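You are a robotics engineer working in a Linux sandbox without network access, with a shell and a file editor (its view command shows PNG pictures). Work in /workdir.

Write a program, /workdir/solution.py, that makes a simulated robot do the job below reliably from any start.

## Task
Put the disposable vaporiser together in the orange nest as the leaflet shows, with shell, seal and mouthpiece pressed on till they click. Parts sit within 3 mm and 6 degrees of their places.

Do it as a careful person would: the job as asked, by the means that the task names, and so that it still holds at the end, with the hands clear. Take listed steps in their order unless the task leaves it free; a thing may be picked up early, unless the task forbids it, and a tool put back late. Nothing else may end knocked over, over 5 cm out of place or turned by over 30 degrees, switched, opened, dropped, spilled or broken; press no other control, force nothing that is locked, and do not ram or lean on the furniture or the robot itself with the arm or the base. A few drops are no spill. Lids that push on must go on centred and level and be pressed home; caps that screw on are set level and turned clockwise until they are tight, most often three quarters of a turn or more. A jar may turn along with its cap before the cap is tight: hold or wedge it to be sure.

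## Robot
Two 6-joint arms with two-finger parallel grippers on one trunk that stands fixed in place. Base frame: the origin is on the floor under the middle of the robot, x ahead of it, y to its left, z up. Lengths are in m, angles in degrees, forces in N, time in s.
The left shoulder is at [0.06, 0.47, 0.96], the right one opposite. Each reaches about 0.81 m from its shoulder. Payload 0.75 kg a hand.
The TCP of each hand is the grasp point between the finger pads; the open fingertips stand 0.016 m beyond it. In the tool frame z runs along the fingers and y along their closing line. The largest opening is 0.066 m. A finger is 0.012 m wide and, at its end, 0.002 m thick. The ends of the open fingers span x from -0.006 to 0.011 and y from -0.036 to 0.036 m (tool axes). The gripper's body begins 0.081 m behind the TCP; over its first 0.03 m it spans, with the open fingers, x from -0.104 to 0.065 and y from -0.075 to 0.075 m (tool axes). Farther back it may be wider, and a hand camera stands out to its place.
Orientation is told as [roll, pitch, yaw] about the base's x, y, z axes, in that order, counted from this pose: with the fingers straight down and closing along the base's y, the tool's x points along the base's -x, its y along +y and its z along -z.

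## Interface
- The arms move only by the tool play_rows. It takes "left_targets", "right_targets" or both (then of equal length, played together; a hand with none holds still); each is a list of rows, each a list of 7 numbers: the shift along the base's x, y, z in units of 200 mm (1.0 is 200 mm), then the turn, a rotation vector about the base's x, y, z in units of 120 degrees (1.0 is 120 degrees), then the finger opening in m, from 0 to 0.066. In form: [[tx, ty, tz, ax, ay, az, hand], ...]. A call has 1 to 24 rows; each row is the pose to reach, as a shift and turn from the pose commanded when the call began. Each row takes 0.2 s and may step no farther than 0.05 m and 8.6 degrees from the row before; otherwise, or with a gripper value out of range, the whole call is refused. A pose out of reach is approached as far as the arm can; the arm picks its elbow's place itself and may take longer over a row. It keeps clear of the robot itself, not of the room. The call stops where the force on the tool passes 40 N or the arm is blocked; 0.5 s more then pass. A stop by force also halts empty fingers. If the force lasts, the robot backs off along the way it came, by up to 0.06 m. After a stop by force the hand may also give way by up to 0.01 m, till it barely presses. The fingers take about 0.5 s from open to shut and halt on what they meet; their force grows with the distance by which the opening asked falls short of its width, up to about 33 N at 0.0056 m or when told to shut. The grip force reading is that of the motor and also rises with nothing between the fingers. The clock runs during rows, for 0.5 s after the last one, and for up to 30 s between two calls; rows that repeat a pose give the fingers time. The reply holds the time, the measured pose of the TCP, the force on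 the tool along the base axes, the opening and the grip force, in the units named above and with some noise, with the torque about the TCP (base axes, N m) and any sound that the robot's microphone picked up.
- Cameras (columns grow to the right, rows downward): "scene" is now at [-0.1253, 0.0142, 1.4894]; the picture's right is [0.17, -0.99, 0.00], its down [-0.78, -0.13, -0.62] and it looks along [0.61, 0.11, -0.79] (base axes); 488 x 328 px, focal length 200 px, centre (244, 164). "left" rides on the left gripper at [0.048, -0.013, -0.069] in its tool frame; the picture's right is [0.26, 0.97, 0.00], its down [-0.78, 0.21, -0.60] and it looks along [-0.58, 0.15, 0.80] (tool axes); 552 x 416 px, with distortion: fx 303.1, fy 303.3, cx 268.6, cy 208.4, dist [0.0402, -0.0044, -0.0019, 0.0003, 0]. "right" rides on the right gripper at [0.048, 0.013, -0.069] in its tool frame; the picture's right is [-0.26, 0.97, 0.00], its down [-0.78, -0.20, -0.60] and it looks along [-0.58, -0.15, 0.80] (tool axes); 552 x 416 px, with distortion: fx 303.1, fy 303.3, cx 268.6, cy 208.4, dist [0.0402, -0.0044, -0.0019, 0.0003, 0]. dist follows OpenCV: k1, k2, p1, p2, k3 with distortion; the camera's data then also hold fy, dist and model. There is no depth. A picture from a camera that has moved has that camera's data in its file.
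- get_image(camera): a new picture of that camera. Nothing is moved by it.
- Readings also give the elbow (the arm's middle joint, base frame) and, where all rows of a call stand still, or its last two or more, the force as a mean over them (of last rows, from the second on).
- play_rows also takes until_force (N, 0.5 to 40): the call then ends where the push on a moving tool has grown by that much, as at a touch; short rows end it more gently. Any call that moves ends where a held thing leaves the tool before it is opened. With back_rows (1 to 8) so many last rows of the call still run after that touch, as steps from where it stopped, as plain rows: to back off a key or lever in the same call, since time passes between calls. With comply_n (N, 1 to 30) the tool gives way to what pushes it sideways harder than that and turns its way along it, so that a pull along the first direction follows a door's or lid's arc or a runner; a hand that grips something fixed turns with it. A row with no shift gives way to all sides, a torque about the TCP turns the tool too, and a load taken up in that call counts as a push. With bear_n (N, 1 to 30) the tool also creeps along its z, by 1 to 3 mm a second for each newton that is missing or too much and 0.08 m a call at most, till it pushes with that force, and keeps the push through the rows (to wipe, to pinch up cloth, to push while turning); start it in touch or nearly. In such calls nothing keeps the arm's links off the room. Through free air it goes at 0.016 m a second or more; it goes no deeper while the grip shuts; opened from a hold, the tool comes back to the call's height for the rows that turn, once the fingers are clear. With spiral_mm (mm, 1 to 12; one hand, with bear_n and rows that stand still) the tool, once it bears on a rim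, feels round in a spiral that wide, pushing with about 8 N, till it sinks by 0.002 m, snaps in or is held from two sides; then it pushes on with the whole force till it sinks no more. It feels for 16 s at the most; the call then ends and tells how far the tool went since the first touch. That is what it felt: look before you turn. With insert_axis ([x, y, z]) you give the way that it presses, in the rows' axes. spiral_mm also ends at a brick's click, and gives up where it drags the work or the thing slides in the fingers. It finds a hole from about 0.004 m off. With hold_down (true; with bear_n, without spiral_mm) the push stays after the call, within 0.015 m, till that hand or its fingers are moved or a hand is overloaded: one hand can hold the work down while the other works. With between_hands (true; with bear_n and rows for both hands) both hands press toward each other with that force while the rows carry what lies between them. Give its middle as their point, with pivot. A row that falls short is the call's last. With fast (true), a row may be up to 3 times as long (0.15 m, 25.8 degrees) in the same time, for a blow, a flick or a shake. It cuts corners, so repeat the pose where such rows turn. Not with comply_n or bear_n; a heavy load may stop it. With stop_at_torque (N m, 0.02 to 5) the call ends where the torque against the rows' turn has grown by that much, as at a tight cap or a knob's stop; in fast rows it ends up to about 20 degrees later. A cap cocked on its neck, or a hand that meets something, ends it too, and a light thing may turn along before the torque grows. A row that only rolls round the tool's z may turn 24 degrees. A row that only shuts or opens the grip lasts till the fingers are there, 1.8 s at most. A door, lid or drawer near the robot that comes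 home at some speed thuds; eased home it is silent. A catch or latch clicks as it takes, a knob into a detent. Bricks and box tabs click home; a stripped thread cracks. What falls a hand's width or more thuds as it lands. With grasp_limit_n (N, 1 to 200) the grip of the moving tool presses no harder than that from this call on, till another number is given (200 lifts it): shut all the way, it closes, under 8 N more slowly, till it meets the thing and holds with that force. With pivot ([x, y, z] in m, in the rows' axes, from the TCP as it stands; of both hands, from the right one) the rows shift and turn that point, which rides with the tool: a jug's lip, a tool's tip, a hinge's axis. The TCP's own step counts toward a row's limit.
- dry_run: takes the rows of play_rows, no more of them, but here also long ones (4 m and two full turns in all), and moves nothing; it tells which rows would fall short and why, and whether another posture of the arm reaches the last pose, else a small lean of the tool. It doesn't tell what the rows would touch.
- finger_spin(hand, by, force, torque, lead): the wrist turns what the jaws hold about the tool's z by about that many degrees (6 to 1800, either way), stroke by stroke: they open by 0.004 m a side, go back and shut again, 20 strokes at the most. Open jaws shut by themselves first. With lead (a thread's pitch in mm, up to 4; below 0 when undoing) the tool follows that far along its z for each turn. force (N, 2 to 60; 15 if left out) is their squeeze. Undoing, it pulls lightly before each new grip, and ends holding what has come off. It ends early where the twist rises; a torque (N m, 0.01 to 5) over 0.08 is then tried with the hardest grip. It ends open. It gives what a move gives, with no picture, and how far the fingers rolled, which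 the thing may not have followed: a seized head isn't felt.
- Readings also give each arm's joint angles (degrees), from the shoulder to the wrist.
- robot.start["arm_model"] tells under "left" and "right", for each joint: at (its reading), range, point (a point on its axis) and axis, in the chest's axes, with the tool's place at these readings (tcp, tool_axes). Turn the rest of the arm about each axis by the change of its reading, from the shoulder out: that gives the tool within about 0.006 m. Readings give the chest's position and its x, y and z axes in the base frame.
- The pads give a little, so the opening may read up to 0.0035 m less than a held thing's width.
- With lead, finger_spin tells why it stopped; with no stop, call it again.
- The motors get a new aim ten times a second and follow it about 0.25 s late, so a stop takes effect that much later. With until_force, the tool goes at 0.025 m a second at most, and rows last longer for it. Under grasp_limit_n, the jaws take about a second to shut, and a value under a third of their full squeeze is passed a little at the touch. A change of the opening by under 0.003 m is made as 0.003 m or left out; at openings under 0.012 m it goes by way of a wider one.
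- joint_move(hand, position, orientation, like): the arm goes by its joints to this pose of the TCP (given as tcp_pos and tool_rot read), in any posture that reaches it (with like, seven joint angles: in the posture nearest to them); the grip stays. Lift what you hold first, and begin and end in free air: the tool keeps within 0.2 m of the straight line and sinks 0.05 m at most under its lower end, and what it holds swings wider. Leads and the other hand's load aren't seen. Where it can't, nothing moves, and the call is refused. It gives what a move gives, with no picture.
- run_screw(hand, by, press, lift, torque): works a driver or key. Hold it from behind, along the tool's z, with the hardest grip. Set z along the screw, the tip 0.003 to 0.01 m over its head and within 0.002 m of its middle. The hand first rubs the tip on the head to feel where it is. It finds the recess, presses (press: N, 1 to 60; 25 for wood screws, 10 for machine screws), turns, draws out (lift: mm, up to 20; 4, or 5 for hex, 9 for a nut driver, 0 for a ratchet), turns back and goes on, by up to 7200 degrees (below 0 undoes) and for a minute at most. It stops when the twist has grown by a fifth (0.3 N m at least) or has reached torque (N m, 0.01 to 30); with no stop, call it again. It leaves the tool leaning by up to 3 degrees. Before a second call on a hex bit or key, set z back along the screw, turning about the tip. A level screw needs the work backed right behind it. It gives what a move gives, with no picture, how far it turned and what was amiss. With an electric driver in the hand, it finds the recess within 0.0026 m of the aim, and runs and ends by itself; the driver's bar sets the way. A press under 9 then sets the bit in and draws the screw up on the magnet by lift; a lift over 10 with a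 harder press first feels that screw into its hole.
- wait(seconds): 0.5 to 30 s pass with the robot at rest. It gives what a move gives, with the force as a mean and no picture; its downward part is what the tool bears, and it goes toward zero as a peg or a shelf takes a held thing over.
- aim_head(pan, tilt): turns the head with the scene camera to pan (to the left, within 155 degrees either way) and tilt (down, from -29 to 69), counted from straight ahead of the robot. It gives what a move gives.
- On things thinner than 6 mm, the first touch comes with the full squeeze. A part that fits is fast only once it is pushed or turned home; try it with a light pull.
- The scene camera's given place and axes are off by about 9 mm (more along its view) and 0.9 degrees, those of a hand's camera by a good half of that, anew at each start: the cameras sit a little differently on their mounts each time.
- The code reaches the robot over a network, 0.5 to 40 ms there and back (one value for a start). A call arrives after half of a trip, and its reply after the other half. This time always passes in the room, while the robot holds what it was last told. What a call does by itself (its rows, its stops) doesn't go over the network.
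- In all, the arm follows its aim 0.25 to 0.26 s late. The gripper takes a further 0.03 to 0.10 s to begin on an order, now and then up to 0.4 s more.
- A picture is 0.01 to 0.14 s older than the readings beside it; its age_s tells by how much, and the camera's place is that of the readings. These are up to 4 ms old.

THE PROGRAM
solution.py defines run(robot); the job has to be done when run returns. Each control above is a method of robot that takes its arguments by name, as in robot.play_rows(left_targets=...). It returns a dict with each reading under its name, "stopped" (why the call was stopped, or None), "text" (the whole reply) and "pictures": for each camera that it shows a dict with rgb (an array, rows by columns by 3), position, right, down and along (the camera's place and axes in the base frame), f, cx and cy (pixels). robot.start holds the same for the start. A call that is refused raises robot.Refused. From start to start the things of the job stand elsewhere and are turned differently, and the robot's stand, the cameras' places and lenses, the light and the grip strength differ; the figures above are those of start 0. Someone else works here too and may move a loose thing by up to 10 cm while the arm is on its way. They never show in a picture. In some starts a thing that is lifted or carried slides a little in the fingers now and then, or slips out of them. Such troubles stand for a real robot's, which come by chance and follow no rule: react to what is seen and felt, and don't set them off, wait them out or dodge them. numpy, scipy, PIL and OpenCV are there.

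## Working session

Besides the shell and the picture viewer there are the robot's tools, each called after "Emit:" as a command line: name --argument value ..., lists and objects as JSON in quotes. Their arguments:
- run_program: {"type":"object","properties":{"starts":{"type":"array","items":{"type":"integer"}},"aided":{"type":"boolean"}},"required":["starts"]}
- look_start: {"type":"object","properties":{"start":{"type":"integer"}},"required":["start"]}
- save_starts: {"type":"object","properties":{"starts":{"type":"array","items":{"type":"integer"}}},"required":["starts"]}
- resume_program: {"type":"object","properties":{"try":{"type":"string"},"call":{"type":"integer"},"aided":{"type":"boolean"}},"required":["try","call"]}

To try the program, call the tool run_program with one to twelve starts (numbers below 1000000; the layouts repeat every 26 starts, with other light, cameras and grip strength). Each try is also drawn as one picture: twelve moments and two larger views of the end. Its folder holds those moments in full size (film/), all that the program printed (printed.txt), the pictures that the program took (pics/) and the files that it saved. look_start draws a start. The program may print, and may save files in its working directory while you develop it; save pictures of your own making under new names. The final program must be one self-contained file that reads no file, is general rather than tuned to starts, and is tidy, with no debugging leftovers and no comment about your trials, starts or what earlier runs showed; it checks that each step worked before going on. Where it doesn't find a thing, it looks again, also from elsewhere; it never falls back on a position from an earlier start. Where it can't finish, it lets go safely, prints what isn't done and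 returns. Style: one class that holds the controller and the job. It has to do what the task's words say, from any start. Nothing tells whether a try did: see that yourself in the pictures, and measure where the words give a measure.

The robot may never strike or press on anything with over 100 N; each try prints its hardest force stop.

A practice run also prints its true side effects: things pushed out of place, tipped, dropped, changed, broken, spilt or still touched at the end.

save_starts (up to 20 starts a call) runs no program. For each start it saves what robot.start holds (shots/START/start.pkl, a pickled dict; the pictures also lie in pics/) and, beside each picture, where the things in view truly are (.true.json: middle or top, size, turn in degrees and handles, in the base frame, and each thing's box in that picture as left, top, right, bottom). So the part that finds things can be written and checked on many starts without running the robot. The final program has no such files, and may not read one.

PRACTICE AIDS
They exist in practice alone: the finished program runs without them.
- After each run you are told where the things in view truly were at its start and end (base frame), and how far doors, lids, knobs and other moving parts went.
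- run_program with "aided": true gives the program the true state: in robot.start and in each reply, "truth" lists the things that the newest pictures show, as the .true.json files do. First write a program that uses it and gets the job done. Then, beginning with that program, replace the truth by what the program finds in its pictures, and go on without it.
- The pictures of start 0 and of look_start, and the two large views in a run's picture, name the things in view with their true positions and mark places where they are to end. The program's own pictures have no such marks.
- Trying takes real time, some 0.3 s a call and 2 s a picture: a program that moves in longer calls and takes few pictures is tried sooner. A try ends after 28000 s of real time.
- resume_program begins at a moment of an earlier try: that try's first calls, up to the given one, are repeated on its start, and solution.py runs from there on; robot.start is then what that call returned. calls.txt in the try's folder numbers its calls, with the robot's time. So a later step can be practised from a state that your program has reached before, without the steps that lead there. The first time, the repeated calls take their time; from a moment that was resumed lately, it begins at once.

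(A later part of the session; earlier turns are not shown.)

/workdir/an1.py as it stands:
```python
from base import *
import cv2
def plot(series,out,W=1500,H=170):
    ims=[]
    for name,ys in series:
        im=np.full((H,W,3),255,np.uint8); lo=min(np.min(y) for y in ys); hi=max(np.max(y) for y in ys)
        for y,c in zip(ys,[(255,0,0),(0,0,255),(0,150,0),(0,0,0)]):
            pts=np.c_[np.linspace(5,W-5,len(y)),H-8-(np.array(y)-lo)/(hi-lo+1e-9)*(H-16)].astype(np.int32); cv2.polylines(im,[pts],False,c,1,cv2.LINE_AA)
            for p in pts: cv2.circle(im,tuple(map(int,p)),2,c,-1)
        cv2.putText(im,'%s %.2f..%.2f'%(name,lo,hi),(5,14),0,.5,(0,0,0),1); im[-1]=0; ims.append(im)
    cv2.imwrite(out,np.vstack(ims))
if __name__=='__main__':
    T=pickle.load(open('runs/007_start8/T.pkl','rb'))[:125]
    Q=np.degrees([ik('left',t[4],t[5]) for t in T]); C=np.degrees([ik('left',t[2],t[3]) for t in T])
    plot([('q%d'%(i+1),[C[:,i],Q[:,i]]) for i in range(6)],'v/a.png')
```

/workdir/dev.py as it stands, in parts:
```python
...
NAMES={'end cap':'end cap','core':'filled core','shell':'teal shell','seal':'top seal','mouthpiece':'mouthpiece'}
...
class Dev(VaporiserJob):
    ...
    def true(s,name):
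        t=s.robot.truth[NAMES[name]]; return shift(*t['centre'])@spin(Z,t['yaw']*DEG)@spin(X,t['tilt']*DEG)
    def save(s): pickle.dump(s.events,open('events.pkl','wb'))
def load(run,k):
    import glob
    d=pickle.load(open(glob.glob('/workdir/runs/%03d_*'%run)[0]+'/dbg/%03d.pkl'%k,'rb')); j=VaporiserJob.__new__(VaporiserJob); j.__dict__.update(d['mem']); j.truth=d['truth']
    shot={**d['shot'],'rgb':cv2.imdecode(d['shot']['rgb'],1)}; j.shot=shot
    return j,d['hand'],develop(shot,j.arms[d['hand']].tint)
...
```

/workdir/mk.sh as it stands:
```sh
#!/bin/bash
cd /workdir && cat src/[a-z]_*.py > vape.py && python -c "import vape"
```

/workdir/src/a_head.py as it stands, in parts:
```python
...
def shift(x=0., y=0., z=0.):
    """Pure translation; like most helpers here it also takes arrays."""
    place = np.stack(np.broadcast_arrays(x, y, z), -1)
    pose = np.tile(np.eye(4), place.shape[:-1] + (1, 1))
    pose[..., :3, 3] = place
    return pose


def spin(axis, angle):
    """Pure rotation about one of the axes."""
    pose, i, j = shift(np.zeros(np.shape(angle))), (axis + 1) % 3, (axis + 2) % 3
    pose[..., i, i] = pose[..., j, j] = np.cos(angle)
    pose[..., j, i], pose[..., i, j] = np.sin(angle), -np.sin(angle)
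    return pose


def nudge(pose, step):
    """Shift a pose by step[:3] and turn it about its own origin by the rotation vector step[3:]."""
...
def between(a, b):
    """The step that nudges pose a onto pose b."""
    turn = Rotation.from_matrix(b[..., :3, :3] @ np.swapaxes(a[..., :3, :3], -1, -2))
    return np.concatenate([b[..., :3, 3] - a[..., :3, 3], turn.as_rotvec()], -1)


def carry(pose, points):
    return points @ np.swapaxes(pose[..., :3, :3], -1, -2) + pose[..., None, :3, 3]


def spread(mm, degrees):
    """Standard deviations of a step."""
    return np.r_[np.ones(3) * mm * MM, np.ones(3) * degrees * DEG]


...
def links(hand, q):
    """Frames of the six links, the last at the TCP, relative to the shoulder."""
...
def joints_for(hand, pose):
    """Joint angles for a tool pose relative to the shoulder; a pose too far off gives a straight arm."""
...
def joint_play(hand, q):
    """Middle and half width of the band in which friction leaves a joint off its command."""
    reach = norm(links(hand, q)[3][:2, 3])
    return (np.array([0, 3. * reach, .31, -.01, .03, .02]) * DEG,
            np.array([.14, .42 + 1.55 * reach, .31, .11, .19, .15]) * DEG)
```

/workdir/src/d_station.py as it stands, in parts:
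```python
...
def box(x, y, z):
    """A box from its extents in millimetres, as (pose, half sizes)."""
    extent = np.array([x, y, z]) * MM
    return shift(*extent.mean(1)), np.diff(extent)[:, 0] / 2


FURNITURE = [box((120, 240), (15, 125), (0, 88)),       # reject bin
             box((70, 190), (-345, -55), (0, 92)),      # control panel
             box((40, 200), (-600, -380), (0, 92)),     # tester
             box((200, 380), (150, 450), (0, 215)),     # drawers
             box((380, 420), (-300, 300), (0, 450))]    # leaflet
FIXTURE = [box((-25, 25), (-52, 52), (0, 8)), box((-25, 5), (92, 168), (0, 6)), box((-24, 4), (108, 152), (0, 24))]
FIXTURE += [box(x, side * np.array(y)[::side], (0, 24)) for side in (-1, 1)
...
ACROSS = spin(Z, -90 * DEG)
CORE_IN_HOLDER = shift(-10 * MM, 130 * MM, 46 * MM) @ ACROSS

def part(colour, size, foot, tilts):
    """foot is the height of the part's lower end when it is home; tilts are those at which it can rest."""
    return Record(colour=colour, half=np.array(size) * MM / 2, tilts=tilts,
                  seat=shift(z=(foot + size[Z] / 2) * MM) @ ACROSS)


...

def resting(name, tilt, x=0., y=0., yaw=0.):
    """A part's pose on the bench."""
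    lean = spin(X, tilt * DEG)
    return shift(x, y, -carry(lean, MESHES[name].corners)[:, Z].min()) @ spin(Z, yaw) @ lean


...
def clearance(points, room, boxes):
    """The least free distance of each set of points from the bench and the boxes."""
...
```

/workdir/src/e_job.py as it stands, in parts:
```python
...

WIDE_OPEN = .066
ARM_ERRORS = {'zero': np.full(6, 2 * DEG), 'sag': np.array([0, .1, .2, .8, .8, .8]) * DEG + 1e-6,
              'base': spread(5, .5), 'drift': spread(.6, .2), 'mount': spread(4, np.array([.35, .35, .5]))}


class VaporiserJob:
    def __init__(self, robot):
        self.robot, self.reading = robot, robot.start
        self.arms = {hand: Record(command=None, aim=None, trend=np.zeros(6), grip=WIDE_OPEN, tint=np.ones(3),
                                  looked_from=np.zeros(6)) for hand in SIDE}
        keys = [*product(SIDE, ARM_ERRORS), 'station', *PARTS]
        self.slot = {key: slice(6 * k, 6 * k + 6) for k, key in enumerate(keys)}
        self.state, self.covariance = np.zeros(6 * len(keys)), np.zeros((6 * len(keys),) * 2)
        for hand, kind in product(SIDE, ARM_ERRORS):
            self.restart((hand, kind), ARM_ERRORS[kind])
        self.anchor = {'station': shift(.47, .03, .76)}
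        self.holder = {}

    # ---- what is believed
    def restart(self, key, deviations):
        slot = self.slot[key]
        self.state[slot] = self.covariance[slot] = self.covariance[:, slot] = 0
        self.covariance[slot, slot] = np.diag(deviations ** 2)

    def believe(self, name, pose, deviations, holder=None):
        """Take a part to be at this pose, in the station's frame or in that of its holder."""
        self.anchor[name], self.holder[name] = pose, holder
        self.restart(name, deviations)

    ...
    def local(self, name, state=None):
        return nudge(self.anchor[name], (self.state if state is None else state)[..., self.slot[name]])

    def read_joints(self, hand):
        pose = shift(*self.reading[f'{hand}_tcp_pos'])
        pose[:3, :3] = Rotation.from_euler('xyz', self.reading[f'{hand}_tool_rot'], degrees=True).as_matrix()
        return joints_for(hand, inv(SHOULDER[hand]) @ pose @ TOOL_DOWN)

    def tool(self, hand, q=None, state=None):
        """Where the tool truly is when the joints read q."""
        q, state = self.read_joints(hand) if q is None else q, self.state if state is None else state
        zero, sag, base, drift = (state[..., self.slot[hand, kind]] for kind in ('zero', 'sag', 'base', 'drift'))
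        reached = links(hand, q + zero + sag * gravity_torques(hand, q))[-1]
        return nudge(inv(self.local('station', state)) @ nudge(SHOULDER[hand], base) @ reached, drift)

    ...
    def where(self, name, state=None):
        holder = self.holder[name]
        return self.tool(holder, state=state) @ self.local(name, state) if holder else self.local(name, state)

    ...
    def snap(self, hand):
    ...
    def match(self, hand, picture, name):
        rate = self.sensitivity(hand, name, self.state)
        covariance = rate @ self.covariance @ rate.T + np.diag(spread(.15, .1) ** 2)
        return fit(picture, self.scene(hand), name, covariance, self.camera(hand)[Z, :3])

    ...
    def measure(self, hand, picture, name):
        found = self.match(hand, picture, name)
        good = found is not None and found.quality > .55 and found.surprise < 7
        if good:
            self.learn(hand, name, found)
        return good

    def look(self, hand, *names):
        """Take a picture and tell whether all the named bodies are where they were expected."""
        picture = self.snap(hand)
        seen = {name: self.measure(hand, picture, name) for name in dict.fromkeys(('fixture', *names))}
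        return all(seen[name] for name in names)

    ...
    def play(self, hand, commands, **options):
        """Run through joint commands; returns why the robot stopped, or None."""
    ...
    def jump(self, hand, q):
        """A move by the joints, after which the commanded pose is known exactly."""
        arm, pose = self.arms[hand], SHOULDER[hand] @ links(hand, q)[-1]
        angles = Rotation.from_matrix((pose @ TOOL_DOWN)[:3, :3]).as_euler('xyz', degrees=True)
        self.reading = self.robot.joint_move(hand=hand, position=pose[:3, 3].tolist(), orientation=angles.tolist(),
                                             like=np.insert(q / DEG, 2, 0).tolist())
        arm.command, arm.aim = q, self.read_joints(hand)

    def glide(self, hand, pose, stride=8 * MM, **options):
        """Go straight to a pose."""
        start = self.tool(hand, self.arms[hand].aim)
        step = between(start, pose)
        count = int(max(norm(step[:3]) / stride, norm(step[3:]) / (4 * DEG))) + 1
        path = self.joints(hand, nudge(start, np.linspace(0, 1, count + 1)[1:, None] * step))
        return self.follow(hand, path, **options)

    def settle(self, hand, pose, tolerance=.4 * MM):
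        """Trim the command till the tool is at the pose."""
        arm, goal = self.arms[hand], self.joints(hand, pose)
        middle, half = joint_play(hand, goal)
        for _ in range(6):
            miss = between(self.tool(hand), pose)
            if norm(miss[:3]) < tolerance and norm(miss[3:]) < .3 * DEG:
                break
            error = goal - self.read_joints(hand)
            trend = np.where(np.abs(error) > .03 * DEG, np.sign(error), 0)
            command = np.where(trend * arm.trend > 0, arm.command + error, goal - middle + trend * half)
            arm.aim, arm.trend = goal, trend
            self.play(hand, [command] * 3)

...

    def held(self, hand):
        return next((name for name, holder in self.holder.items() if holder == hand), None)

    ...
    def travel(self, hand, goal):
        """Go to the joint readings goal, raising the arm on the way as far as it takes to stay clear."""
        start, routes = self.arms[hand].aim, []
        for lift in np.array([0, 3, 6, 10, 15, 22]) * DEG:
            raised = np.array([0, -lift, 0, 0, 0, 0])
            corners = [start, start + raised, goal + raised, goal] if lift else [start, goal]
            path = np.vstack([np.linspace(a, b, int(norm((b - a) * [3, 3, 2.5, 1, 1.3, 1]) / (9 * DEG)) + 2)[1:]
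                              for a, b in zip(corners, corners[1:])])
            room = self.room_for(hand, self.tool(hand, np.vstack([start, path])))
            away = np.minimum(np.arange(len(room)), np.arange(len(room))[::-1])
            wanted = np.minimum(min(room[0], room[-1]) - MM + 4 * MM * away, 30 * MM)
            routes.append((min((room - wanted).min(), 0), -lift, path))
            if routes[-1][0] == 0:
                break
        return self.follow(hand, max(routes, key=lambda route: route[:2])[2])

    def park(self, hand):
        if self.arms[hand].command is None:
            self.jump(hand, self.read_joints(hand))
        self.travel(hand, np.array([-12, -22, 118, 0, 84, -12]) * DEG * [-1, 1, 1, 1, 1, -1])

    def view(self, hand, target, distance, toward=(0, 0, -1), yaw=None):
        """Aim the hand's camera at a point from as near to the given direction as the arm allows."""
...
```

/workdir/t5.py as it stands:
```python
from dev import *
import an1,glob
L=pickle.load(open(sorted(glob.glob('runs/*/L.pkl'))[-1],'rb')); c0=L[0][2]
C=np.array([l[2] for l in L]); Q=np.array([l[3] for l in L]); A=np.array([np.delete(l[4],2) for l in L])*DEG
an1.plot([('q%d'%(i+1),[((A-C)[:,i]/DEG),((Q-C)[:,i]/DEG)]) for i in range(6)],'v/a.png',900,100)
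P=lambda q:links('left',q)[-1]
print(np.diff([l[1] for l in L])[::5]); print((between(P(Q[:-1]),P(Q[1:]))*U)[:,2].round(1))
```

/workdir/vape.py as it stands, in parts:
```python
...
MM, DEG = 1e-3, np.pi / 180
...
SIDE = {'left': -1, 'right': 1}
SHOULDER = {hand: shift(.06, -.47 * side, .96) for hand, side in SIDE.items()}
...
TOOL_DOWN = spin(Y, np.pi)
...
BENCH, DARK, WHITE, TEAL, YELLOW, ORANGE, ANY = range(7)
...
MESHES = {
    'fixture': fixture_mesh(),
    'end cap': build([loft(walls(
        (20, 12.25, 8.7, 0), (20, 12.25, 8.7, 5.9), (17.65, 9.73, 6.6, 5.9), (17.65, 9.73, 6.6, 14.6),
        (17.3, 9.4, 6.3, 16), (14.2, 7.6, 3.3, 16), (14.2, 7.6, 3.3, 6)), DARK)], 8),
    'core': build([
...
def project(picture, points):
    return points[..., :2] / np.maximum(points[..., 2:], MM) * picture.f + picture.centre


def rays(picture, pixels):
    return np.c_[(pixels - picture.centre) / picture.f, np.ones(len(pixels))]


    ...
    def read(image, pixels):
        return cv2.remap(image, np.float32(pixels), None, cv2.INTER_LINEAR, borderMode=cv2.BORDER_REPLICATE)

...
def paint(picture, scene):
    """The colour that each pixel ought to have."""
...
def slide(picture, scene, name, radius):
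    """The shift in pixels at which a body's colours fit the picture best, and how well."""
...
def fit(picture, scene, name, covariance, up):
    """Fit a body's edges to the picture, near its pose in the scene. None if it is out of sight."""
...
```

Emit:
run_program --starts '[0]'

```text
start 0: the program ran to its end; ended at 81 s after 88 calls; force stops 0; side effects: none; picture: runs/011_start0/film.png
truly, at the start (base frame, m): end cap middle [0.358, 0.033, 0.768], turned -46.0 degrees; filled core middle [0.52, 0.26, 0.806], turned -90.0 degrees; teal shell middle [0.44, 0.055, 0.772], turned 126.0 degrees; top seal middle [0.426, 0.169, 0.771], turned 45.0 degrees; mouthpiece middle [0.544, -0.092, 0.771], turned -144.0 degrees; emergency stop middle [0.633, -0.175, 0.843], slid to -0.0 (shut 0.0, open 0.009); counter zero key middle [0.64, -0.098, 0.825], slid to -0.0 (shut 0.0, open 0.005); belt stop key middle [0.64, -0.035, 0.825], slid to -0.0 (shut 0.0, open 0.005); belt start key middle [0.64, 0.028, 0.825], slid to -0.0 (shut 0.0, open 0.005)
truly, at the end (base frame, m): end cap middle [0.358, 0.033, 0.768], turned -46.0 degrees; filled core middle [0.52, 0.26, 0.806], turned -90.0 degrees; teal shell middle [0.44, 0.055, 0.772], turned 126.0 degrees; top seal middle [0.426, 0.169, 0.771], turned 45.0 degrees; mouthpiece middle [0.544, -0.092, 0.771], turned -144.0 degrees; main switch of the belt middle [0.748, 0.028, 0.825], turned to 90.0 degrees (shut 0.0, open 90.0); reject bin middle [0.71, 0.2, 0.802], turned -90.0 degrees; emergency stop middle [0.633, -0.175, 0.843], slid to -0.0 (shut 0.0, open 0.009); test key middle [0.619, -0.347, 0.81], slid to -0.0 (shut 0.0, open 0.005); call lamp switch middle [0.748, -0.2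, 0.825], turned to 0.0 degrees (shut 0.0, open 90.0); tester power switch middle [0.673, -0.347, 0.81], turned to 90.0 degrees (shut 0.0, open 90.0)
truly, parts that move: emergency stop slides from 0 (shut) to 9 (open) mm: -0 at the start, -0 to -0 on the way, -0 at the end; counter zero key slides from 0 (shut) to 5 (open) mm: -0 at the start, -0 to -0 on the way, -0 at the end; belt stop key slides from 0 (shut) to 5 (open) mm: -0 at the start, -0 to -0 on the way, -0 at the end; belt start key slides from 0 (shut) to 5 (open) mm: -0 at the start, -0 to -0 on the way, -0 at the end; test key slides from 0 (shut) to 5 (open) mm: -0 at the start, -0 to -0 on the way, -0 at the end; tester power switch turns from 0 (shut) to 90 (open) degrees: 90 at the start, 90 to 90 on the way, 90 at the end; main switch of the belt turns from 0 (shut) to 90 (open) degrees: 90 at the start, 90 to 90 on the way, 90 at the end; top right parts cabinet drawer slides from 0 (shut) to 125 (open) mm: 0 at the start, 0 to 0 on the way, 0 at the end
[ 43.57  49.03  41.29   0.    89.68 -46.43]
 0.07, -0.01]
right_finger_gap: 0.0659
right_gripper_force: 0.0
right_joint angles: [12.0, -22.4, 0.0, 118.2, -0.1, 83.9, 11.9]
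right_elbow: [0.0019, -0.4822, 1.2602]
chest position: [-0.0001, 0.0001, 0.9601]
chest axes: [[1.0, 0.0, 0.0], [0.0, 1.0, 0.0], [0.0, 0.0, 1.0]]
head pan, tilt: [9.9, 52.0]
66.04866456985474
```

```bash
cd /workdir && python t5.py
```

```text
[0.8 0.8 0.8 0.8 0.8 0.8 0.8 0.7 0.7 0.7 0.7 0.8 0.7 0.7 0.7 0.8 0.7]
[ 0.1  0.   0.  -0.1 -0.4 -0.1 -1.6 -0.5 -1.8 -0.1 -0.6  0.6 -1.2 -0.8 -0.7 -0.3 -0.2 -0.2 -0.3 -0.  -1.3 -0.1 -2.4  0.   0.4  1.3 -0.2  0.1 -0.1 -0.  -0.1 -5.6 -3.  -5.2 -3.8 -1.4 -5.2 -5.  -1.6
 -0.7 -0.2 -0.2  0.5  0.5  0.2  0.3  2.   2.1 -1.7  0.2  0.3  2.7  0.3  0.6 -1.7  0.2  0.3  1.3  1.6  1.  -0.4 -0.   0.2  0.5  0.3  0.9 -0.9  0.1  0.3  0.3  0.8  2.8  7.1  2.1  5.3  3.5  6.2  3.6
  0.9  0.4  0.5]
```

View /workdir/v/a.png

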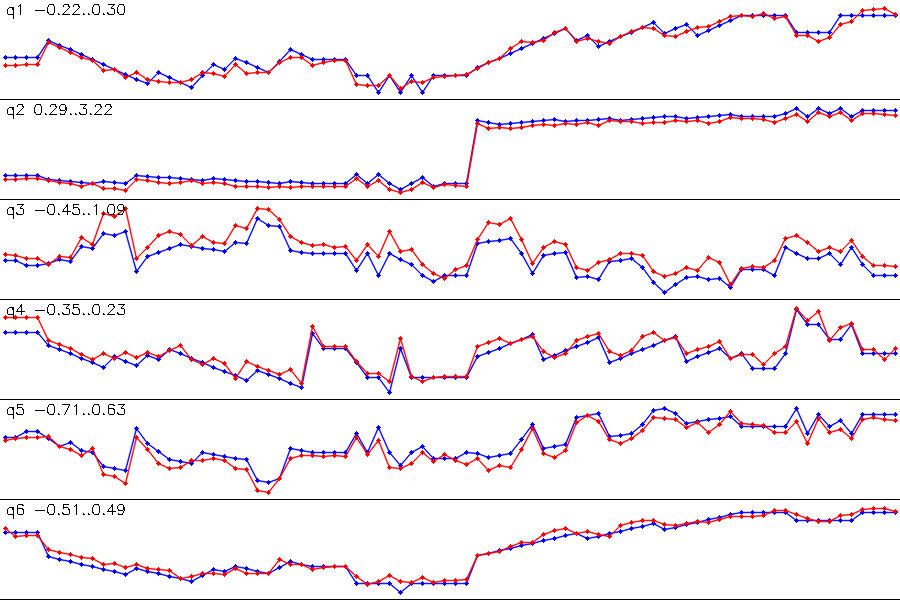

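```bash
cd /workdir && export OMP_NUM_THREADS=1 OPENBLAS_NUM_THREADS=1 && cat > t6.py <<'E'
from dev import *
rng=np.random.default_rng(0); K=3000
par=np.c_[10**rng.uniform(-2.3,-.5,K),10**rng.uniform(-1.4,0,K),10**rng.uniform(-4,-2.7,K),10**rng.uniform(-2.6,-1.7,K),rng.choice([1,1,.8,.5],K),rng.choice([0,1],K)]
def jac(q):
    fr=links('left',q); ax=np.stack([s*fr[k][...,:3,a] for k,(a,s) in enumerate([(2,-1),(1,1),(1,1),(2,-1),(1,1),(2,-1)])],-2); o=np.stack([f[...,:3,3] for f in fr],-2)
    return np.concatenate([np.cross(ax,fr[-1][...,None,:3,3]-o),ax],-1).swapaxes(-1,-2)
def sim(par,L):
    lam,w,tp,tr,g,mode=par.T; K=len(par); C=np.array([l[2] for l in L]); A=np.array([np.delete(l[4],2) for l in L])*DEG; out=[]
    c=np.tile(C[0],(K,1)); q=np.tile(A[0],(K,1)); W=np.c_[np.ones((K,3)),np.tile(w[:,None],3)]
    for i in range(1,len(L)):
        J=jac(C[i]); JW=W[:,:,None]*J; G=JW.swapaxes(1,2)@inv(JW@JW.swapaxes(1,2)+lam[:,None,None]**2*np.eye(6))
        for it in range(40):
            e=(C[i]-c)@J.T; go=np.where(mode,norm(e*W,axis=1)>tp*2,(norm(e[:,:3],axis=1)>tp)|(norm(e[:,3:],axis=1)>tr))
            if not go.any(): break
            c=c+(go*g)[:,None]*(G@(e*W)[...,None])[...,0]
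        mid,half=joint_play('left',C[i]); half=half*[.8,1,1,1,.8,.6]; q=np.clip(q,c+mid-half,c+mid+half); out.append(q-A[i])
    return np.array(out)/DEG
Ls=[pickle.load(open(f'runs/{r}_start0/L.pkl','rb')) for r in('010','011')]
for L in Ls:
    e=sim(par,L); s=e.std(0); k=np.argsort((s**2).sum(1))[:8]; np.set_printoptions(precision=4); print(np.c_[par[k],s[k].round(2)])
    print('exact',sim(np.array([[1e-3,1,1e-6,1e-6,1,0]]),L).std(0))
E
python t6.py
```

```text
[[0.1757 0.1474 0.0001 0.0039 1.     0.     0.11   0.28   0.42   0.09   0.22   0.15  ]
 [0.2406 0.1582 0.0001 0.0075 0.8    0.     0.11   0.27   0.42   0.09   0.22   0.15  ]
 [0.2681 0.1586 0.0002 0.0135 1.     0.     0.11   0.29   0.41   0.1    0.22   0.15  ]
 [0.297  0.2002 0.0001 0.0034 1.     0.     0.11   0.27   0.43   0.09   0.22   0.15  ]
 [0.2326 0.1891 0.0002 0.0058 1.     0.     0.11   0.28   0.42   0.09   0.22   0.15  ]
 [0.2081 0.1403 0.0001 0.0083 1.     0.     0.11   0.28   0.42   0.1    0.22   0.15  ]
 [0.2386 0.1984 0.0002 0.0077 1.     0.     0.11   0.27   0.43   0.09   0.22   0.15  ]
 [0.0667 0.0612 0.0004 0.0027 1.     0.     0.11   0.27   0.43   0.09   0.23   0.15  ]]
exact [[0.1078 0.2528 0.4559 0.0862 0.2445 0.1543]]
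[[0.2881 0.479  0.001  0.0035 1.     1.     0.07   0.22   0.36   0.11   0.17   0.12  ]
 [0.2707 0.4866 0.0013 0.0043 1.     1.     0.07   0.23   0.36   0.11   0.18   0.12  ]
 [0.2726 0.2559 0.0007 0.003  1.     1.     0.06   0.22   0.36   0.12   0.18   0.13  ]
 [0.3046 0.2018 0.0004 0.005  1.     0.     0.06   0.22   0.37   0.11   0.18   0.13  ]
 [0.2822 0.2365 0.0008 0.0051 1.     0.     0.06   0.22   0.37   0.12   0.19   0.11  ]
 [0.2934 0.2123 0.0003 0.0101 1.     1.     0.06   0.22   0.36   0.11   0.18   0.15  ]
 [0.3116 0.5098 0.001  0.0185 1.     0.     0.06   0.23   0.35   0.11   0.18   0.16  ]
 [0.3054 0.3794 0.0013 0.0042 0.8    1.     0.07   0.24   0.36   0.13   0.18   0.11  ]]
exact [[0.0639 0.1835 0.483  0.0989 0.2114 0.2254]]
```

```bash
cd /workdir && export OMP_NUM_THREADS=1 OPENBLAS_NUM_THREADS=1 && cat > t7.py <<'E'
from dev import *
import an1
def sim(L,qp,qr,off=0,ret=False):
    C=np.array([l[2] for l in L]); A=np.array([np.delete(l[4],2) for l in L])*DEG
    T=SHOULDER['left']@links('left',C)[-1]
    if qp: T[:,:3,3]=np.round((T[:,:3,3]+off)/qp)*qp-off
    if qr:
        e=Rotation.from_matrix((T@TOOL_DOWN)[:,:3,:3]).as_euler('xyz',degrees=True); T[:,:3,:3]=Rotation.from_euler('xyz',np.round(e/qr)*qr,degrees=True).as_matrix()@TOOL_DOWN[:3,:3]
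    c=joints_for('left',inv(SHOULDER['left'])@T); q=A[0]; out=[]
    for i in range(1,len(L)):
        mid,half=joint_play('left',C[i]); q=np.clip(q,c[i]+mid-half,c[i]+mid+half); out.append(q)
    if ret: return (np.array(out)-C[1:])/DEG,(A-C)[1:]/DEG
    return ((np.array(out)-A[1:])/DEG).std(0)
Ls=[pickle.load(open(f'runs/{r}_start0/L.pkl','rb')) for r in('010','011')]
for L in Ls:
    for qp in(0,5e-4,1e-3,2e-3):
        for qr in(0,.1,.5,1): print(qp,qr,sim(L,qp,qr))
E
python t7.py
```

```text
0 0 [0.12 0.25 0.46 0.09 0.22 0.14]
0 0.1 [0.12 0.25 0.43 0.09 0.24 0.14]
0 0.5 [0.12 0.2  0.44 0.13 0.41 0.2 ]
0 1 [0.12 0.27 0.66 0.22 0.67 0.19]
0.0005 0 [0.12 0.24 0.44 0.09 0.23 0.14]
0.0005 0.1 [0.12 0.24 0.43 0.09 0.25 0.15]
0.0005 0.5 [0.13 0.21 0.44 0.13 0.41 0.2 ]
0.0005 1 [0.12 0.27 0.65 0.22 0.67 0.18]
0.001 0 [0.12 0.24 0.35 0.09 0.26 0.14]
0.001 0.1 [0.12 0.23 0.36 0.09 0.28 0.14]
0.001 0.5 [0.12 0.18 0.43 0.13 0.4  0.2 ]
0.001 1 [0.12 0.28 0.75 0.22 0.72 0.18]
0.002 0 [0.12 0.19 0.33 0.09 0.3  0.15]
0.002 0.1 [0.12 0.2  0.33 0.09 0.29 0.15]
0.002 0.5 [0.13 0.2  0.48 0.13 0.43 0.21]
0.002 1 [0.11 0.31 0.74 0.22 0.69 0.19]
0 0 [0.06 0.18 0.48 0.1  0.2  0.18]
0 0.1 [0.06 0.18 0.46 0.11 0.22 0.19]
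0 0.5 [0.07 0.15 0.4  0.15 0.36 0.25]
0 1 [0.1  0.29 0.7  0.24 0.64 0.18]
0.0005 0 [0.06 0.19 0.43 0.1  0.2  0.18]
0.0005 0.1 [0.06 0.18 0.41 0.11 0.23 0.19]
0.0005 0.5 [0.07 0.17 0.41 0.15 0.37 0.26]
0.0005 1 [0.1  0.27 0.67 0.24 0.64 0.18]
0.001 0 [0.06 0.17 0.37 0.1  0.24 0.19]
0.001 0.1 [0.07 0.18 0.35 0.11 0.25 0.2 ]
0.001 0.5 [0.08 0.14 0.41 0.15 0.35 0.26]
0.001 1 [0.1  0.35 0.77 0.24 0.68 0.18]
0.002 0 [0.07 0.14 0.34 0.1  0.26 0.19]
0.002 0.1 [0.07 0.15 0.36 0.11 0.3  0.2 ]
0.002 0.5 [0.07 0.17 0.41 0.15 0.37 0.25]
0.002 1 [0.12 0.44 0.77 0.24 0.66 0.19]
```

```bash
cd /workdir
cd src && python - <<'E'
import re
s=open('d_station.py').read()
a=s.index('FURNITURE = '); b=s.index('FIXTURE = ')
s=s[:a]+'''FURNITURE = [box((86, 280), (0, 138), (0, 50)), box((76, 286), (-10, 147), (50, 88)),     # reject bin
             box((66, 260), (-388, -60), (0, 66)), box((80, 260), (-370, -80), (66, 94)),   # control panel
             box((255, 420), (-400, 150), (0, 450)),                                        # display, leaflet
             box((55, 240), (-620, -422), (0, 94)),                                         # tester
             box((200, 400), (185, 585), (0, 235))]                                         # drawers
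ROBOT_DECK = box((-300, 192), (-700, 700), (790, 845))      # in the robot's frame
BENCH_FRONT = -200 * MM
'''+s[b:]
a=s.index('def part('); b=s.index('def resting')
s=s[:a]+'''def part(colour, size, foot, entry, tilts, grips):
    """A part that sits foot over the bench when home, after sliding down by entry.

    It can rest at the tilts. A grip is (closing axis, width there, x and z of the spot, how far
    the fingertips reach past the spot); the hand may come to it from any side.
    """
    grasps, widths = [], []
    for (axis, width, x, z, past), lean, flip in product(grips, range(0, 360, 10), (0, np.pi)):
        grasps.append(shift(x * MM, 0, (z - size[Z] / 2) * MM) @ spin(Z, (axis == X) * np.pi / 2)
                      @ spin(Y, lean * DEG) @ TOOL_DOWN @ spin(Z, flip) @ shift(-2 * MM, 0, (past - 17) * MM))
        widths.append(width * MM)
    return Record(colour=colour, half=np.array(size) * MM / 2, entry=entry * MM, tilts=tilts,
                  seat=shift(z=(foot + size[Z] / 2) * MM) @ ACROSS, grasps=np.array(grasps), widths=np.array(widths))


PARTS = {
    'end cap': part(DARK, (40, 24.5, 16), 6, 18, (0,), [(Y, 19.5, x, 13, 5) for x in (-3, 0, 3)]),
    'core': part(YELLOW, (32, 18.4, 80), 12, 10, (0, 87), [(Y, 18.4, 0, 59, 10), (X, 31.7, 0, 56, 4)]),
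    'shell': part(TEAL, (40, 24.8, 78), 12, 80, (90,), [(X, 40, 0, 60, 5), (X, 40, 0, 39, 7), (Y, 24.8, 0, 66, 10)]),
    'seal': part(WHITE, (35, 20, 21), 82, 10, (0,), [(Y, 20, 0, 14, 4), (X, 35, 0, 14, 4)]),
    'mouthpiece': part(DARK, (40, 25, 36), 90, 13, (113,), [(X, 40, 0, 9, 5), (Y, 25, 0, 11, 6)]),
}


'''+s[b:]
open('d_station.py','w').write(s)

s=open('e_job.py').read()
a=s.index('    def settle('); b=s.index('    def held(')
s=s[:a]+'''    def settle(self, hand, pose, tolerance, tries=4):
        """Trim the aim till the tool is at the pose; height counts less."""
        for _ in range(tries):
            miss = between(self.tool(hand), pose)
            if norm(miss[:3] * [1, 1, .35]) < tolerance and norm(miss[3:]) < DEG:
                break
            self.glide(hand, nudge(self.tool(hand, self.arms[hand].aim), .7 * miss))

    def set_grip(self, hand, gap, **options):
        arm = self.arms[hand]
        arm.grip = float(np.clip(gap, 0, WIDE_OPEN))
        self.play(hand, [arm.command] * 3, **options)

    def obstacles(self, *skipped):
        deck = (inv(self.local('station')) @ ROBOT_DECK[0], ROBOT_DECK[1])
        return FURNITURE + FIXTURE + [deck] + [(self.where(name), PARTS[name].half) for name in self.holder
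                                               if name not in skipped and not self.holder[name]]

'''+s[b:]
s=s.replace('''        start, routes = self.arms[hand].aim, []
''','''        if self.working not in (None, hand):
            self.park(self.working)
        self.working, start, routes = hand, self.arms[hand].aim, []
''').replace('''        if self.arms[hand].command is None:
            self.jump(hand, self.read_joints(hand))
        self.travel(hand, np.array([-12, -22, 118, 0, 84, -12]) * DEG * [-1, 1, 1, 1, 1, -1])
''','''        self.travel(hand, PARKED)
        self.working = None
''').replace("        self.holder = {}\n","        self.holder, self.working, self.home = {}, None, []\n").replace("WIDE_OPEN = .066\n","WIDE_OPEN = .066\nPARKED = np.array([12, -22, 118, 0, 84, 12]) * DEG\nON_BENCH = spread(np.array([6, 6, 2]), np.array([3, 3, 8]))\n")
s=s.replace("""        self.anchor[name], self.holder[name] = pose, holder
""","""        self.anchor[name], self.holder[name] = pose, holder
""")
open('e_job.py','w').write(s)
E
cat > f_find.py <<'E'

    # ---- finding things

    def blobs(self, hand, picture, mask, least, most):
        """Where the patches of a mask lie on the bench, if their areas in square millimetres fit."""
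        camera = self.camera(hand)
        _, _, stats, middles = cv2.connectedComponentsWithStats(np.uint8(mask))
        sight = rays(picture, middles) @ camera[:3, :3].T
        depth = (12 * MM - camera[Z, 3]) / np.minimum(sight[:, Z], -.1)
        area = stats[:, cv2.CC_STAT_AREA] * (depth / picture.f / MM) ** 2
        return [camera[:3, 3] + depth[k] * sight[k] for k in np.argsort(-area) if k and least < area[k] < most]

    def find_station(self, hand):
        """Find the orange nest, which fixes the station's frame."""
        guess = self.anchor['station']
        for x, y, distance in [(0, 0, .32), (-.05, .12, .34), (0, -.1, .34), (-.05, 0, .26), (0, .2, .3)]:
            if not self.view(hand, np.array([x, y, 0]), distance):
                continue
            picture = self.snap(hand)
            orange = cv2.morphologyEx(np.uint8(picture.match[ORANGE] > .5), cv2.MORPH_CLOSE, np.ones((29, 29)))
            for spot, yaw in product(self.blobs(hand, picture, orange, 600, 6000)[:4], (0, -12, 12)):
                self.anchor['station'] = guess @ shift(*spot[:2]) @ spin(Z, yaw * DEG)
                self.restart('station', spread(np.array([8, 8, 1]), np.array([.2, .2, 3])))
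                if self.measure(hand, picture, 'fixture'):
                    return
            self.anchor['station'] = guess
        raise Stuck('the nest was not found')

    def calibrate(self, hand):
        """Learn an arm's errors by looking at the fixture from several sides."""
        side, seen = SIDE[hand], 0
        for distance, x, y, yaw in [(.26, 0, .3, 0), (.2, 0, 0, 90), (.2, .7, .2, 0), (.19, .3, .8, -70),
                                    (.17, .5, .5, 60), (.17, 0, .2, 150), (.2, .2, 1.2, 90), (.22, 1.2, 0, -30)]:
            if self.view(hand, np.array([0, .03, .01]), distance, (x, y * side, -1), yaw * side * DEG):
                seen += self.look(hand, 'fixture')
        if seen < 3:
            raise Stuck(f'the {hand} camera could not make out the nest')

    def identify(self, hand, picture, spot, names):
        """Which of the named parts lies at a spot, and how: (score, name, pose), or None."""
        camera, scene, guesses, fits = self.camera(hand), self.scene(hand), [], []
        scene = {name: body for name, body in scene.items() if name not in names}
        for name in names:
            for tilt in PARTS[name].tilts:
                for yaw in range(0, 360 if tilt % 180 else 180, 15):
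                    pose = inv(camera) @ resting(name, tilt, *spot[:2], yaw * DEG)
                    moved, score = slide(picture, {**scene, name: (MESHES[name], pose)}, name, 16)
                    sight = rays(picture, project(picture, pose[None, :3, 3]) + moved)[0]
                    pose[:3, 3] = sight * (camera[Z, :3] @ pose[:3, 3]) / (camera[Z, :3] @ sight)
                    guesses.append((score, name, tilt, yaw, pose))
        axes = np.kron(np.eye(2), camera[:3, :3])
        covariance = axes.T @ np.diag(spread(np.array([1.5, 1.5, 2]), np.array([3, 3, 7])) ** 2) @ axes
        while guesses and len(fits) < 4:
            score, name, tilt, yaw, pose = max(guesses, key=lambda guess: guess[0])
            guesses = [g for g in guesses if g[1:3] != (name, tilt) or np.cos((g[3] - yaw) * DEG) < .8]
            if score < .6:
                break
            found = fit(picture, {**scene, name: (MESHES[name], pose)}, name, covariance, camera[Z, :3])
            if found is None or found.points < 30 or found.quality < .65:
                fits.append((0, name, pose))
                continue
            _, score = slide(picture, {**scene, name: (MESHES[name], found.pose)}, name, 1)
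            fits.append((found.quality + 2 * score - .02 * found.surprise, name, camera @ found.pose))
        best = max(fits, key=lambda entry: entry[0], default=(0,))
        return best if best[0] else None

    def scan(self, hand, wanted):
        """Take a picture and look in it for the wanted parts."""
        picture = self.snap(hand)
        self.measure(hand, picture, 'fixture')
        known = cv2.dilate(paint(picture, self.scene(hand)), np.ones((7, 7))) > 0
        for colour in {PARTS[name].colour for name in wanted}:
            alike = [name for name in PARTS if PARTS[name].colour == colour and name not in self.home]
            mask = cv2.morphologyEx(np.uint8((picture.match[colour] > .5) & ~known), cv2.MORPH_OPEN, np.ones((5, 5)))
            for spot in self.blobs(hand, picture, mask, 250, 6000):
                if spot[X] < BENCH_FRONT - 15 * MM or clearance(spot[None], 0, FURNITURE) < 0:
                    continue
                best = self.identify(hand, picture, spot, alike)
                if best and best[1] in wanted and best[1] not in self.holder:
                    self.believe(best[1], best[2], ON_BENCH)
                    if not self.measure(hand, picture, best[1]):
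                        del self.holder[best[1]]

    def nearer_hand(self, point):
        return 'left' if carry(self.local('station'), np.array([point]))[0, Y] > -.02 else 'right'

    def search(self, names, near=None):
        """Look over the bench till the parts are found, starting near a point if one is given."""
        for name in names:
            self.holder.pop(name, None)
        spots = [np.array([x, y, 0]) for y in (.24, .08, -.08, -.24, -.38, .38) for x in (-.13, .03)]
        if near is not None:
            near = near * [1, 1, 0]
            spots = [near] + sorted(spots, key=lambda spot: norm(spot - near))
        for (distance, toward), spot in product([(.26, (0, 0, -1)), (.2, (.4, .3, -1)), (.22, (.1, -.5, -1))], spots):
            wanted = [name for name in names if name not in self.holder]
            if not wanted:
                return
            hand = self.nearer_hand(spot)
            if self.view(hand, spot, distance, toward):
                self.scan(hand, wanted)
        missing = [name for name in names if name not in self.holder]
        if missing:
            raise Stuck(f'the {missing[0]} was not found')

    def prepare(self):
        for hand in SIDE:
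            self.jump(hand, self.read_joints(hand))
        for hand in SIDE:
            self.park(hand)
        for hand in SIDE:
            picture = self.snap(hand)
            self.measure(hand, picture, 'fingers')
            grey = picture.rgb[cv2.erode(paint(picture, {'fingers': self.scene(hand)['fingers']}), np.ones((15, 15))) > 0]
            tint = np.median((grey + 1) / (grey.mean(1, keepdims=True) + 1), 0)
            self.arms[hand].tint = np.clip(tint, .9, 1.1)
        self.find_station('left')
        self.believe('core', CORE_IN_HOLDER, spread(.5, .7))
        for hand in reversed(SIDE):
            self.calibrate(hand)
        self.search([name for name in PARTS if name != 'core'])
E
python - <<'E'
s=open('/workdir/src/e_job.py').read()
s=s.replace("class VaporiserJob:","Stuck = type('Stuck', (Exception,), {})\n\n\nclass VaporiserJob:")
open('/workdir/src/e_job.py','w').write(s)
E
cd .. && ./mk.sh && cat >> dev.py <<'E'
def report(j):
    for n in j.holder:
        if NAMES[n] not in j.robot.truth: continue
        T=j.true(n); E=j.local('station')@j.where(n); c=j.robot.core0 if hasattr(j.robot,'core0') else None
        T=inv(j.true_station)@T; d=min((between(T@spin(Z,a),j.where(n)) for a in(0,np.pi)),key=lambda d:norm(d[3:])); print('   ERR',n,d*U)
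E
cat > solution.py <<'E'
import sys
sys.path.insert(0,'/workdir')
from dev import *
def run(robot):
    j=Dev(robot); t0=time.time(); j.verbose=False
    core=j.true('core')[:3,3]; j.true_station=shift(core[0]+.01,core[1]-.13,.76)
    try: j.prepare()
    except Stuck as e: print('STUCK',e)
    print([(e['k'],e['name'],round(float(e['fit'].quality),2)) for e in j.events if not e['ok']]); report(j)
    j.save(); print(j.k,time.time()-t0,j.reading['clock'])
E
```

```text
(no output)
```

Emit:
run_program --starts '[9,21,25]' --aided true

```text
start 9: the program ran to its end; ended at 225 s after 90 calls; force stops 0; side effects: none; picture: runs/012_start9/film.png
truly, at the start (base frame, m): end cap middle [0.362, 0.008, 0.768], turned -152.0 degrees; filled core middle [0.42, 0.21, 0.806], turned -90.0 degrees; teal shell middle [0.391, -0.162, 0.772], turned 63.0 degrees; top seal middle [0.35, 0.108, 0.771], turned 146.0 degrees; mouthpiece middle [0.369, -0.069, 0.771], turned -136.0 degrees; emergency stop middle [0.533, -0.225, 0.843], slid to -0.0 (shut 0.0, open 0.009); counter zero key middle [0.54, -0.148, 0.825], slid to -0.0 (shut 0.0, open 0.005); belt stop key middle [0.54, -0.085, 0.825], slid to -0.0 (shut 0.0, open 0.005); belt start key middle [0.54, -0.022, 0.825], slid to -0.0 (shut 0.0, open 0.005); reject bin middle [0.61, 0.15, 0.802], turned -90.0 degrees; belt speed dial middle [0.648, -0.098, 0.825], turned to 70.0 degrees (shut 0.0, open 140.0); bench lamp switch middle [0.648, -0.174, 0.825], turned to 90.0 degrees (shut 0.0, open 90.0); main switch of the belt middle [0.648, -0.022, 0.825], turned to 90.0 degrees (shut 0.0, open 90.0); top right parts cabinet drawer middle [0.725, 0.324, 0.929], slid to 0.0 (shut 0.0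, open 0.125); call lamp switch middle [0.648, -0.25, 0.825], turned to 0.0 degrees (shut 0.0, open 90.0); middle right parts cabinet drawer middle [0.725, 0.324, 0.858], slid to 0.0 (shut 0.0, open 0.125)
truly, at the end (base frame, m): end cap middle [0.362, 0.008, 0.768], turned -152.0 degrees; filled core middle [0.42, 0.21, 0.806], turned -90.0 degrees; teal shell middle [0.391, -0.162, 0.772], turned 63.0 degrees; top seal middle [0.35, 0.108, 0.771], turned 146.0 degrees; mouthpiece middle [0.369, -0.069, 0.771], turned -136.0 degrees; test key middle [0.519, -0.397, 0.81], slid to -0.0 (shut 0.0, open 0.005); reject bin middle [0.61, 0.15, 0.802], turned -90.0 degrees; tester power switch middle [0.573, -0.397, 0.81], turned to 90.0 degrees (shut 0.0, open 90.0); emergency stop middle [0.533, -0.225, 0.843], slid to -0.0 (shut 0.0, open 0.009); main switch of the belt middle [0.648, -0.022, 0.825], turned to 90.0 degrees (shut 0.0, open 90.0); belt speed dial middle [0.648, -0.098, 0.825], turned to 70.0 degrees (shut 0.0, open 140.0); call lamp switch middle [0.648, -0.25, 0.825], turned to 0.0 degrees (shut 0.0, open 90.0)
truly, parts that move: emergency stop slides from 0 (shut) to 9 (open) mm: -0 at the start, -0 to -0 on the way, -0 at the end; counter zero key slides from 0 (shut) to 5 (open) mm: -0 at the start, -0 to -0 on the way, -0 at the end; belt stop key slides from 0 (shut) to 5 (open) mm: -0 at the start, -0 to -0 on the way, -0 at the end; belt start key slides from 0 (shut) to 5 (open) mm: -0 at the start, -0 to -0 on the way, -0 at the end; belt speed dial turns from 0 (shut) to 140 (open) degrees: 70 at the start, 70 to 70 on the way, 70 at the end; bench lamp switch turns from 0 (shut) to 90 (open) degrees: 90 at the start, 90 to 90 on the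 way, 90 at the end; main switch of the belt turns from 0 (shut) to 90 (open) degrees: 90 at the start, 90 to 90 on the way, 90 at the end; top right parts cabinet drawer slides from 0 (shut) to 125 (open) mm: 0 at the start, 0 to 0 on the way, 0 at the end
[(1, 'fingers', 0.51)]
   ERR core [ 0.  0. -0.  0.  0.  0.]
   ERR seal [ 0.08  1.13  3.87  0.02 -0.21  0.35]
   ERR mouthpiece [ 1.58 -1.27 -1.13 -3.77 -4.11  0.17]
   ERR shell [ 1.65 -0.05  1.57  0.12 -0.56  0.16]
   ERR end cap [ 1.99 -1.64 -2.65 -0.89  0.86 -1.59]
33 241.71974444389343 225.2

start 21: the program ran to its end; ended at 33 s after 18 calls; force stops 0; side effects: none; picture: runs/012_start21/film.png
truly, at the start (base frame, m): end cap middle [0.531, 0.045, 0.768], turned 18.0 degrees; filled core middle [0.52, 0.26, 0.806], turned -90.0 degrees; teal shell middle [0.572, 0.265, 0.772], turned 24.0 degrees; top seal middle [0.438, -0.103, 0.771], turned 15.0 degrees; mouthpiece middle [0.432, -0.041, 0.771], turned -80.0 degrees; emergency stop middle [0.633, -0.175, 0.843], slid to -0.0 (shut 0.0, open 0.009); counter zero key middle [0.64, -0.098, 0.825], slid to -0.0 (shut 0.0, open 0.005); belt stop key middle [0.64, -0.035, 0.825], slid to -0.0 (shut 0.0, open 0.005); belt start key middle [0.64, 0.028, 0.825], slid to -0.0 (shut 0.0, open 0.005); test key middle [0.619, -0.347, 0.81], slid to -0.0 (shut 0.0, open 0.005); bench lamp switch middle [0.748, -0.124, 0.825], turned to 90.0 degrees (shut 0.0, open 90.0); belt speed dial middle [0.748, -0.048, 0.825], turned to 70.0 degrees (shut 0.0, open 140.0); tester power switch middle [0.673, -0.347, 0.81], turned to 90.0 degrees (shut 0.0, open 90.0); call lamp switch middle [0.748, -0.2, 0.825], turned to 0.0 degrees (shut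 0.0, open 90.0)
truly, at the end (base frame, m): end cap middle [0.531, 0.045, 0.768], turned 18.0 degrees; filled core middle [0.52, 0.26, 0.806], turned -90.0 degrees; teal shell middle [0.572, 0.265, 0.772], turned 24.0 degrees; top seal middle [0.438, -0.103, 0.771], turned 15.0 degrees; mouthpiece middle [0.432, -0.041, 0.771], turned -80.0 degrees; reject bin middle [0.71, 0.2, 0.802], turned -90.0 degrees; top right parts cabinet drawer middle [0.825, 0.374, 0.929], slid to 0.0 (shut 0.0, open 0.125); main switch of the belt middle [0.748, 0.028, 0.825], turned to 90.0 degrees (shut 0.0, open 90.0); test key middle [0.619, -0.347, 0.81], slid to -0.0 (shut 0.0, open 0.005); top third parts cabinet drawer middle [0.825, 0.471, 0.929], slid to 0.0 (shut 0.0, open 0.125); bottom right parts cabinet drawer middle [0.825, 0.374, 0.788], slid to 0.0 (shut 0.0, open 0.125); middle third parts cabinet drawer middle [0.825, 0.471, 0.858], slid to 0.0 (shut 0.0, open 0.125); belt speed dial middle [0.748, -0.048, 0.825], turned to 70.0 degrees (shut 0.0, open 140.0); tester power switch middle [0.673, -0.347, 0.81], turned to 90.0 degrees (shut 0.0, open 90.0)
truly, parts that move: emergency stop slides from 0 (shut) to 9 (open) mm: -0 at the start, -0 to -0 on the way, -0 at the end; counter zero key slides from 0 (shut) to 5 (open) mm: -0 at the start, -0 to -0 on the way, -0 at the end; belt stop key slides from 0 (shut) to 5 (open) mm: -0 at the start, -0 to -0 on the way, -0 at the end; belt start key slides from 0 (shut) to 5 (open) mm: -0 at the start, -0 to -0 on the way, -0 at the end; test key slides from 0 (shut) to 5 (open) mm: -0 at the start, -0 to -0 on the way, -0 at the end; bench lamp switch turns from 0 (shut) to 90 (open) degrees: 90 at the start, 90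 to 90 on the way, 90 at the end; belt speed dial turns from 0 (shut) to 140 (open) degrees: 70 at the start, 70 to 70 on the way, 70 at the end; tester power switch turns from 0 (shut) to 90 (open) degrees: 90 at the start, 90 to 90 on the way, 90 at the end
STUCK the nest was not found
[]
6 37.190396785736084 33.4

start 25: the program ran to its end; ended at 181 s after 68 calls; force stops 0; side effects: none; picture: runs/012_start25/film.png
truly, at the start (base frame, m): end cap middle [0.395, 0.059, 0.768], turned -20.0 degrees; filled core middle [0.47, 0.06, 0.806], turned -90.0 degrees; teal shell middle [0.418, -0.167, 0.772], turned -9.0 degrees; top seal middle [0.41, -0.001, 0.771], turned 100.0 degrees; mouthpiece middle [0.525, -0.232, 0.772], turned 107.0 degrees; emergency stop middle [0.583, -0.375, 0.843], slid to -0.0 (shut 0.0, open 0.009); counter zero key middle [0.59, -0.298, 0.825], slid to -0.0 (shut 0.0, open 0.005); belt stop key middle [0.59, -0.235, 0.825], slid to -0.0 (shut 0.0, open 0.005); bench lamp switch middle [0.698, -0.324, 0.825], turned to 90.0 degrees (shut 0.0, open 90.0); belt speed dial middle [0.698, -0.248, 0.825], turned to 70.0 degrees (shut 0.0, open 140.0); call lamp switch middle [0.698, -0.4, 0.825], turned to 0.0 degrees (shut 0.0, open 90.0); main switch of the belt middle [0.698, -0.172, 0.825], turned to 90.0 degrees (shut 0.0, open 90.0); tester power switch middle [0.623, -0.547, 0.81], turned to 90.0 degrees (shut 0.0, open 90.0)
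truly, at the end (base frame, m): end cap middle [0.395, 0.059, 0.768], turned -20.0 degrees; filled core middle [0.47, 0.06, 0.806], turned -90.0 degrees; teal shell middle [0.418, -0.167, 0.772], turned -9.0 degrees; top seal middle [0.41, -0.001, 0.771], turned 100.0 degrees; mouthpiece middle [0.525, -0.232, 0.772], turned 107.0 degrees; belt start key middle [0.59, -0.172, 0.825], slid to -0.0 (shut 0.0, open 0.005); belt stop key middle [0.59, -0.235, 0.825], slid to -0.0 (shut 0.0, open 0.005); counter zero key middle [0.59, -0.298, 0.825], slid to -0.0 (shut 0.0, open 0.005); main switch of the belt middle [0.698, -0.172, 0.825], turned to 90.0 degrees (shut 0.0, open 90.0); belt speed dial middle [0.698, -0.248, 0.825], turned to 70.0 degrees (shut 0.0, open 140.0); emergency stop middle [0.583, -0.375, 0.843], slid to -0.0 (shut 0.0, open 0.009); reject bin middle [0.66, 0.0, 0.802], turned -90.0 degrees; call lamp switch middle [0.698, -0.4, 0.825], turned to 0.0 degrees (shut 0.0, open 90.0); leaflet middle [0.884, -0.095, 0.983], turned -90.0 degrees; tester power switch middle [0.623, -0.547, 0.81], turned to 90.0 degrees (shut 0.0, open 90.0); top right parts cabinet drawer middle [0.775, 0.174, 0.929], slid to 0.0 (shut 0.0, open 0.125)
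truly, parts that move: emergency stop slides from 0 (shut) to 9 (open) mm: -0 at the start, -0 to -0 on the way, -0 at the end; counter zero key slides from 0 (shut) to 5 (open) mm: -0 at the start, -0 to -0 on the way, -0 at the end; belt stop key slides from 0 (shut) to 5 (open) mm: -0 at the start, -0 to -0 on the way, -0 at the end; bench lamp switch turns from 0 (shut) to 90 (open) degrees: 90 at the start, 90 to 90 on the way, 90 at the end; belt speed dial turns from 0 (shut) to 140 (open) degrees: 70 at the start, 70 to 70 on the way, 70 at the end; call lamp switch turns from 0 (shut) to 90 (open) degrees: 0 at the start, 0 to 0 on the way, 0 at the end; main switch of the belt turns from 0 (shut) to 90 (open) degrees: 90 at the start, 90 to 90 on the way, 90 at the end; tester power switch turns from 0 (shut) to 90 (open) degrees: 90 at the start, 90 to 90 on the way, 90 at the end
[]
   ERR core [ 0.  0. -0.  0.  0.  0.]
   ERR end cap [-0.6  -0.61 -2.    1.04  0.64  0.25]
   ERR seal [-0.49  0.67  1.03  0.33  0.34 -0.52]
   ERR shell [-0.15 -0.58  0.75 -0.42  0.5  -0.63]
   ERR mouthpiece [ 0.06 -0.02 -1.62 -2.35 -1.45  0.31]
24 188.5240330696106 181.0
```

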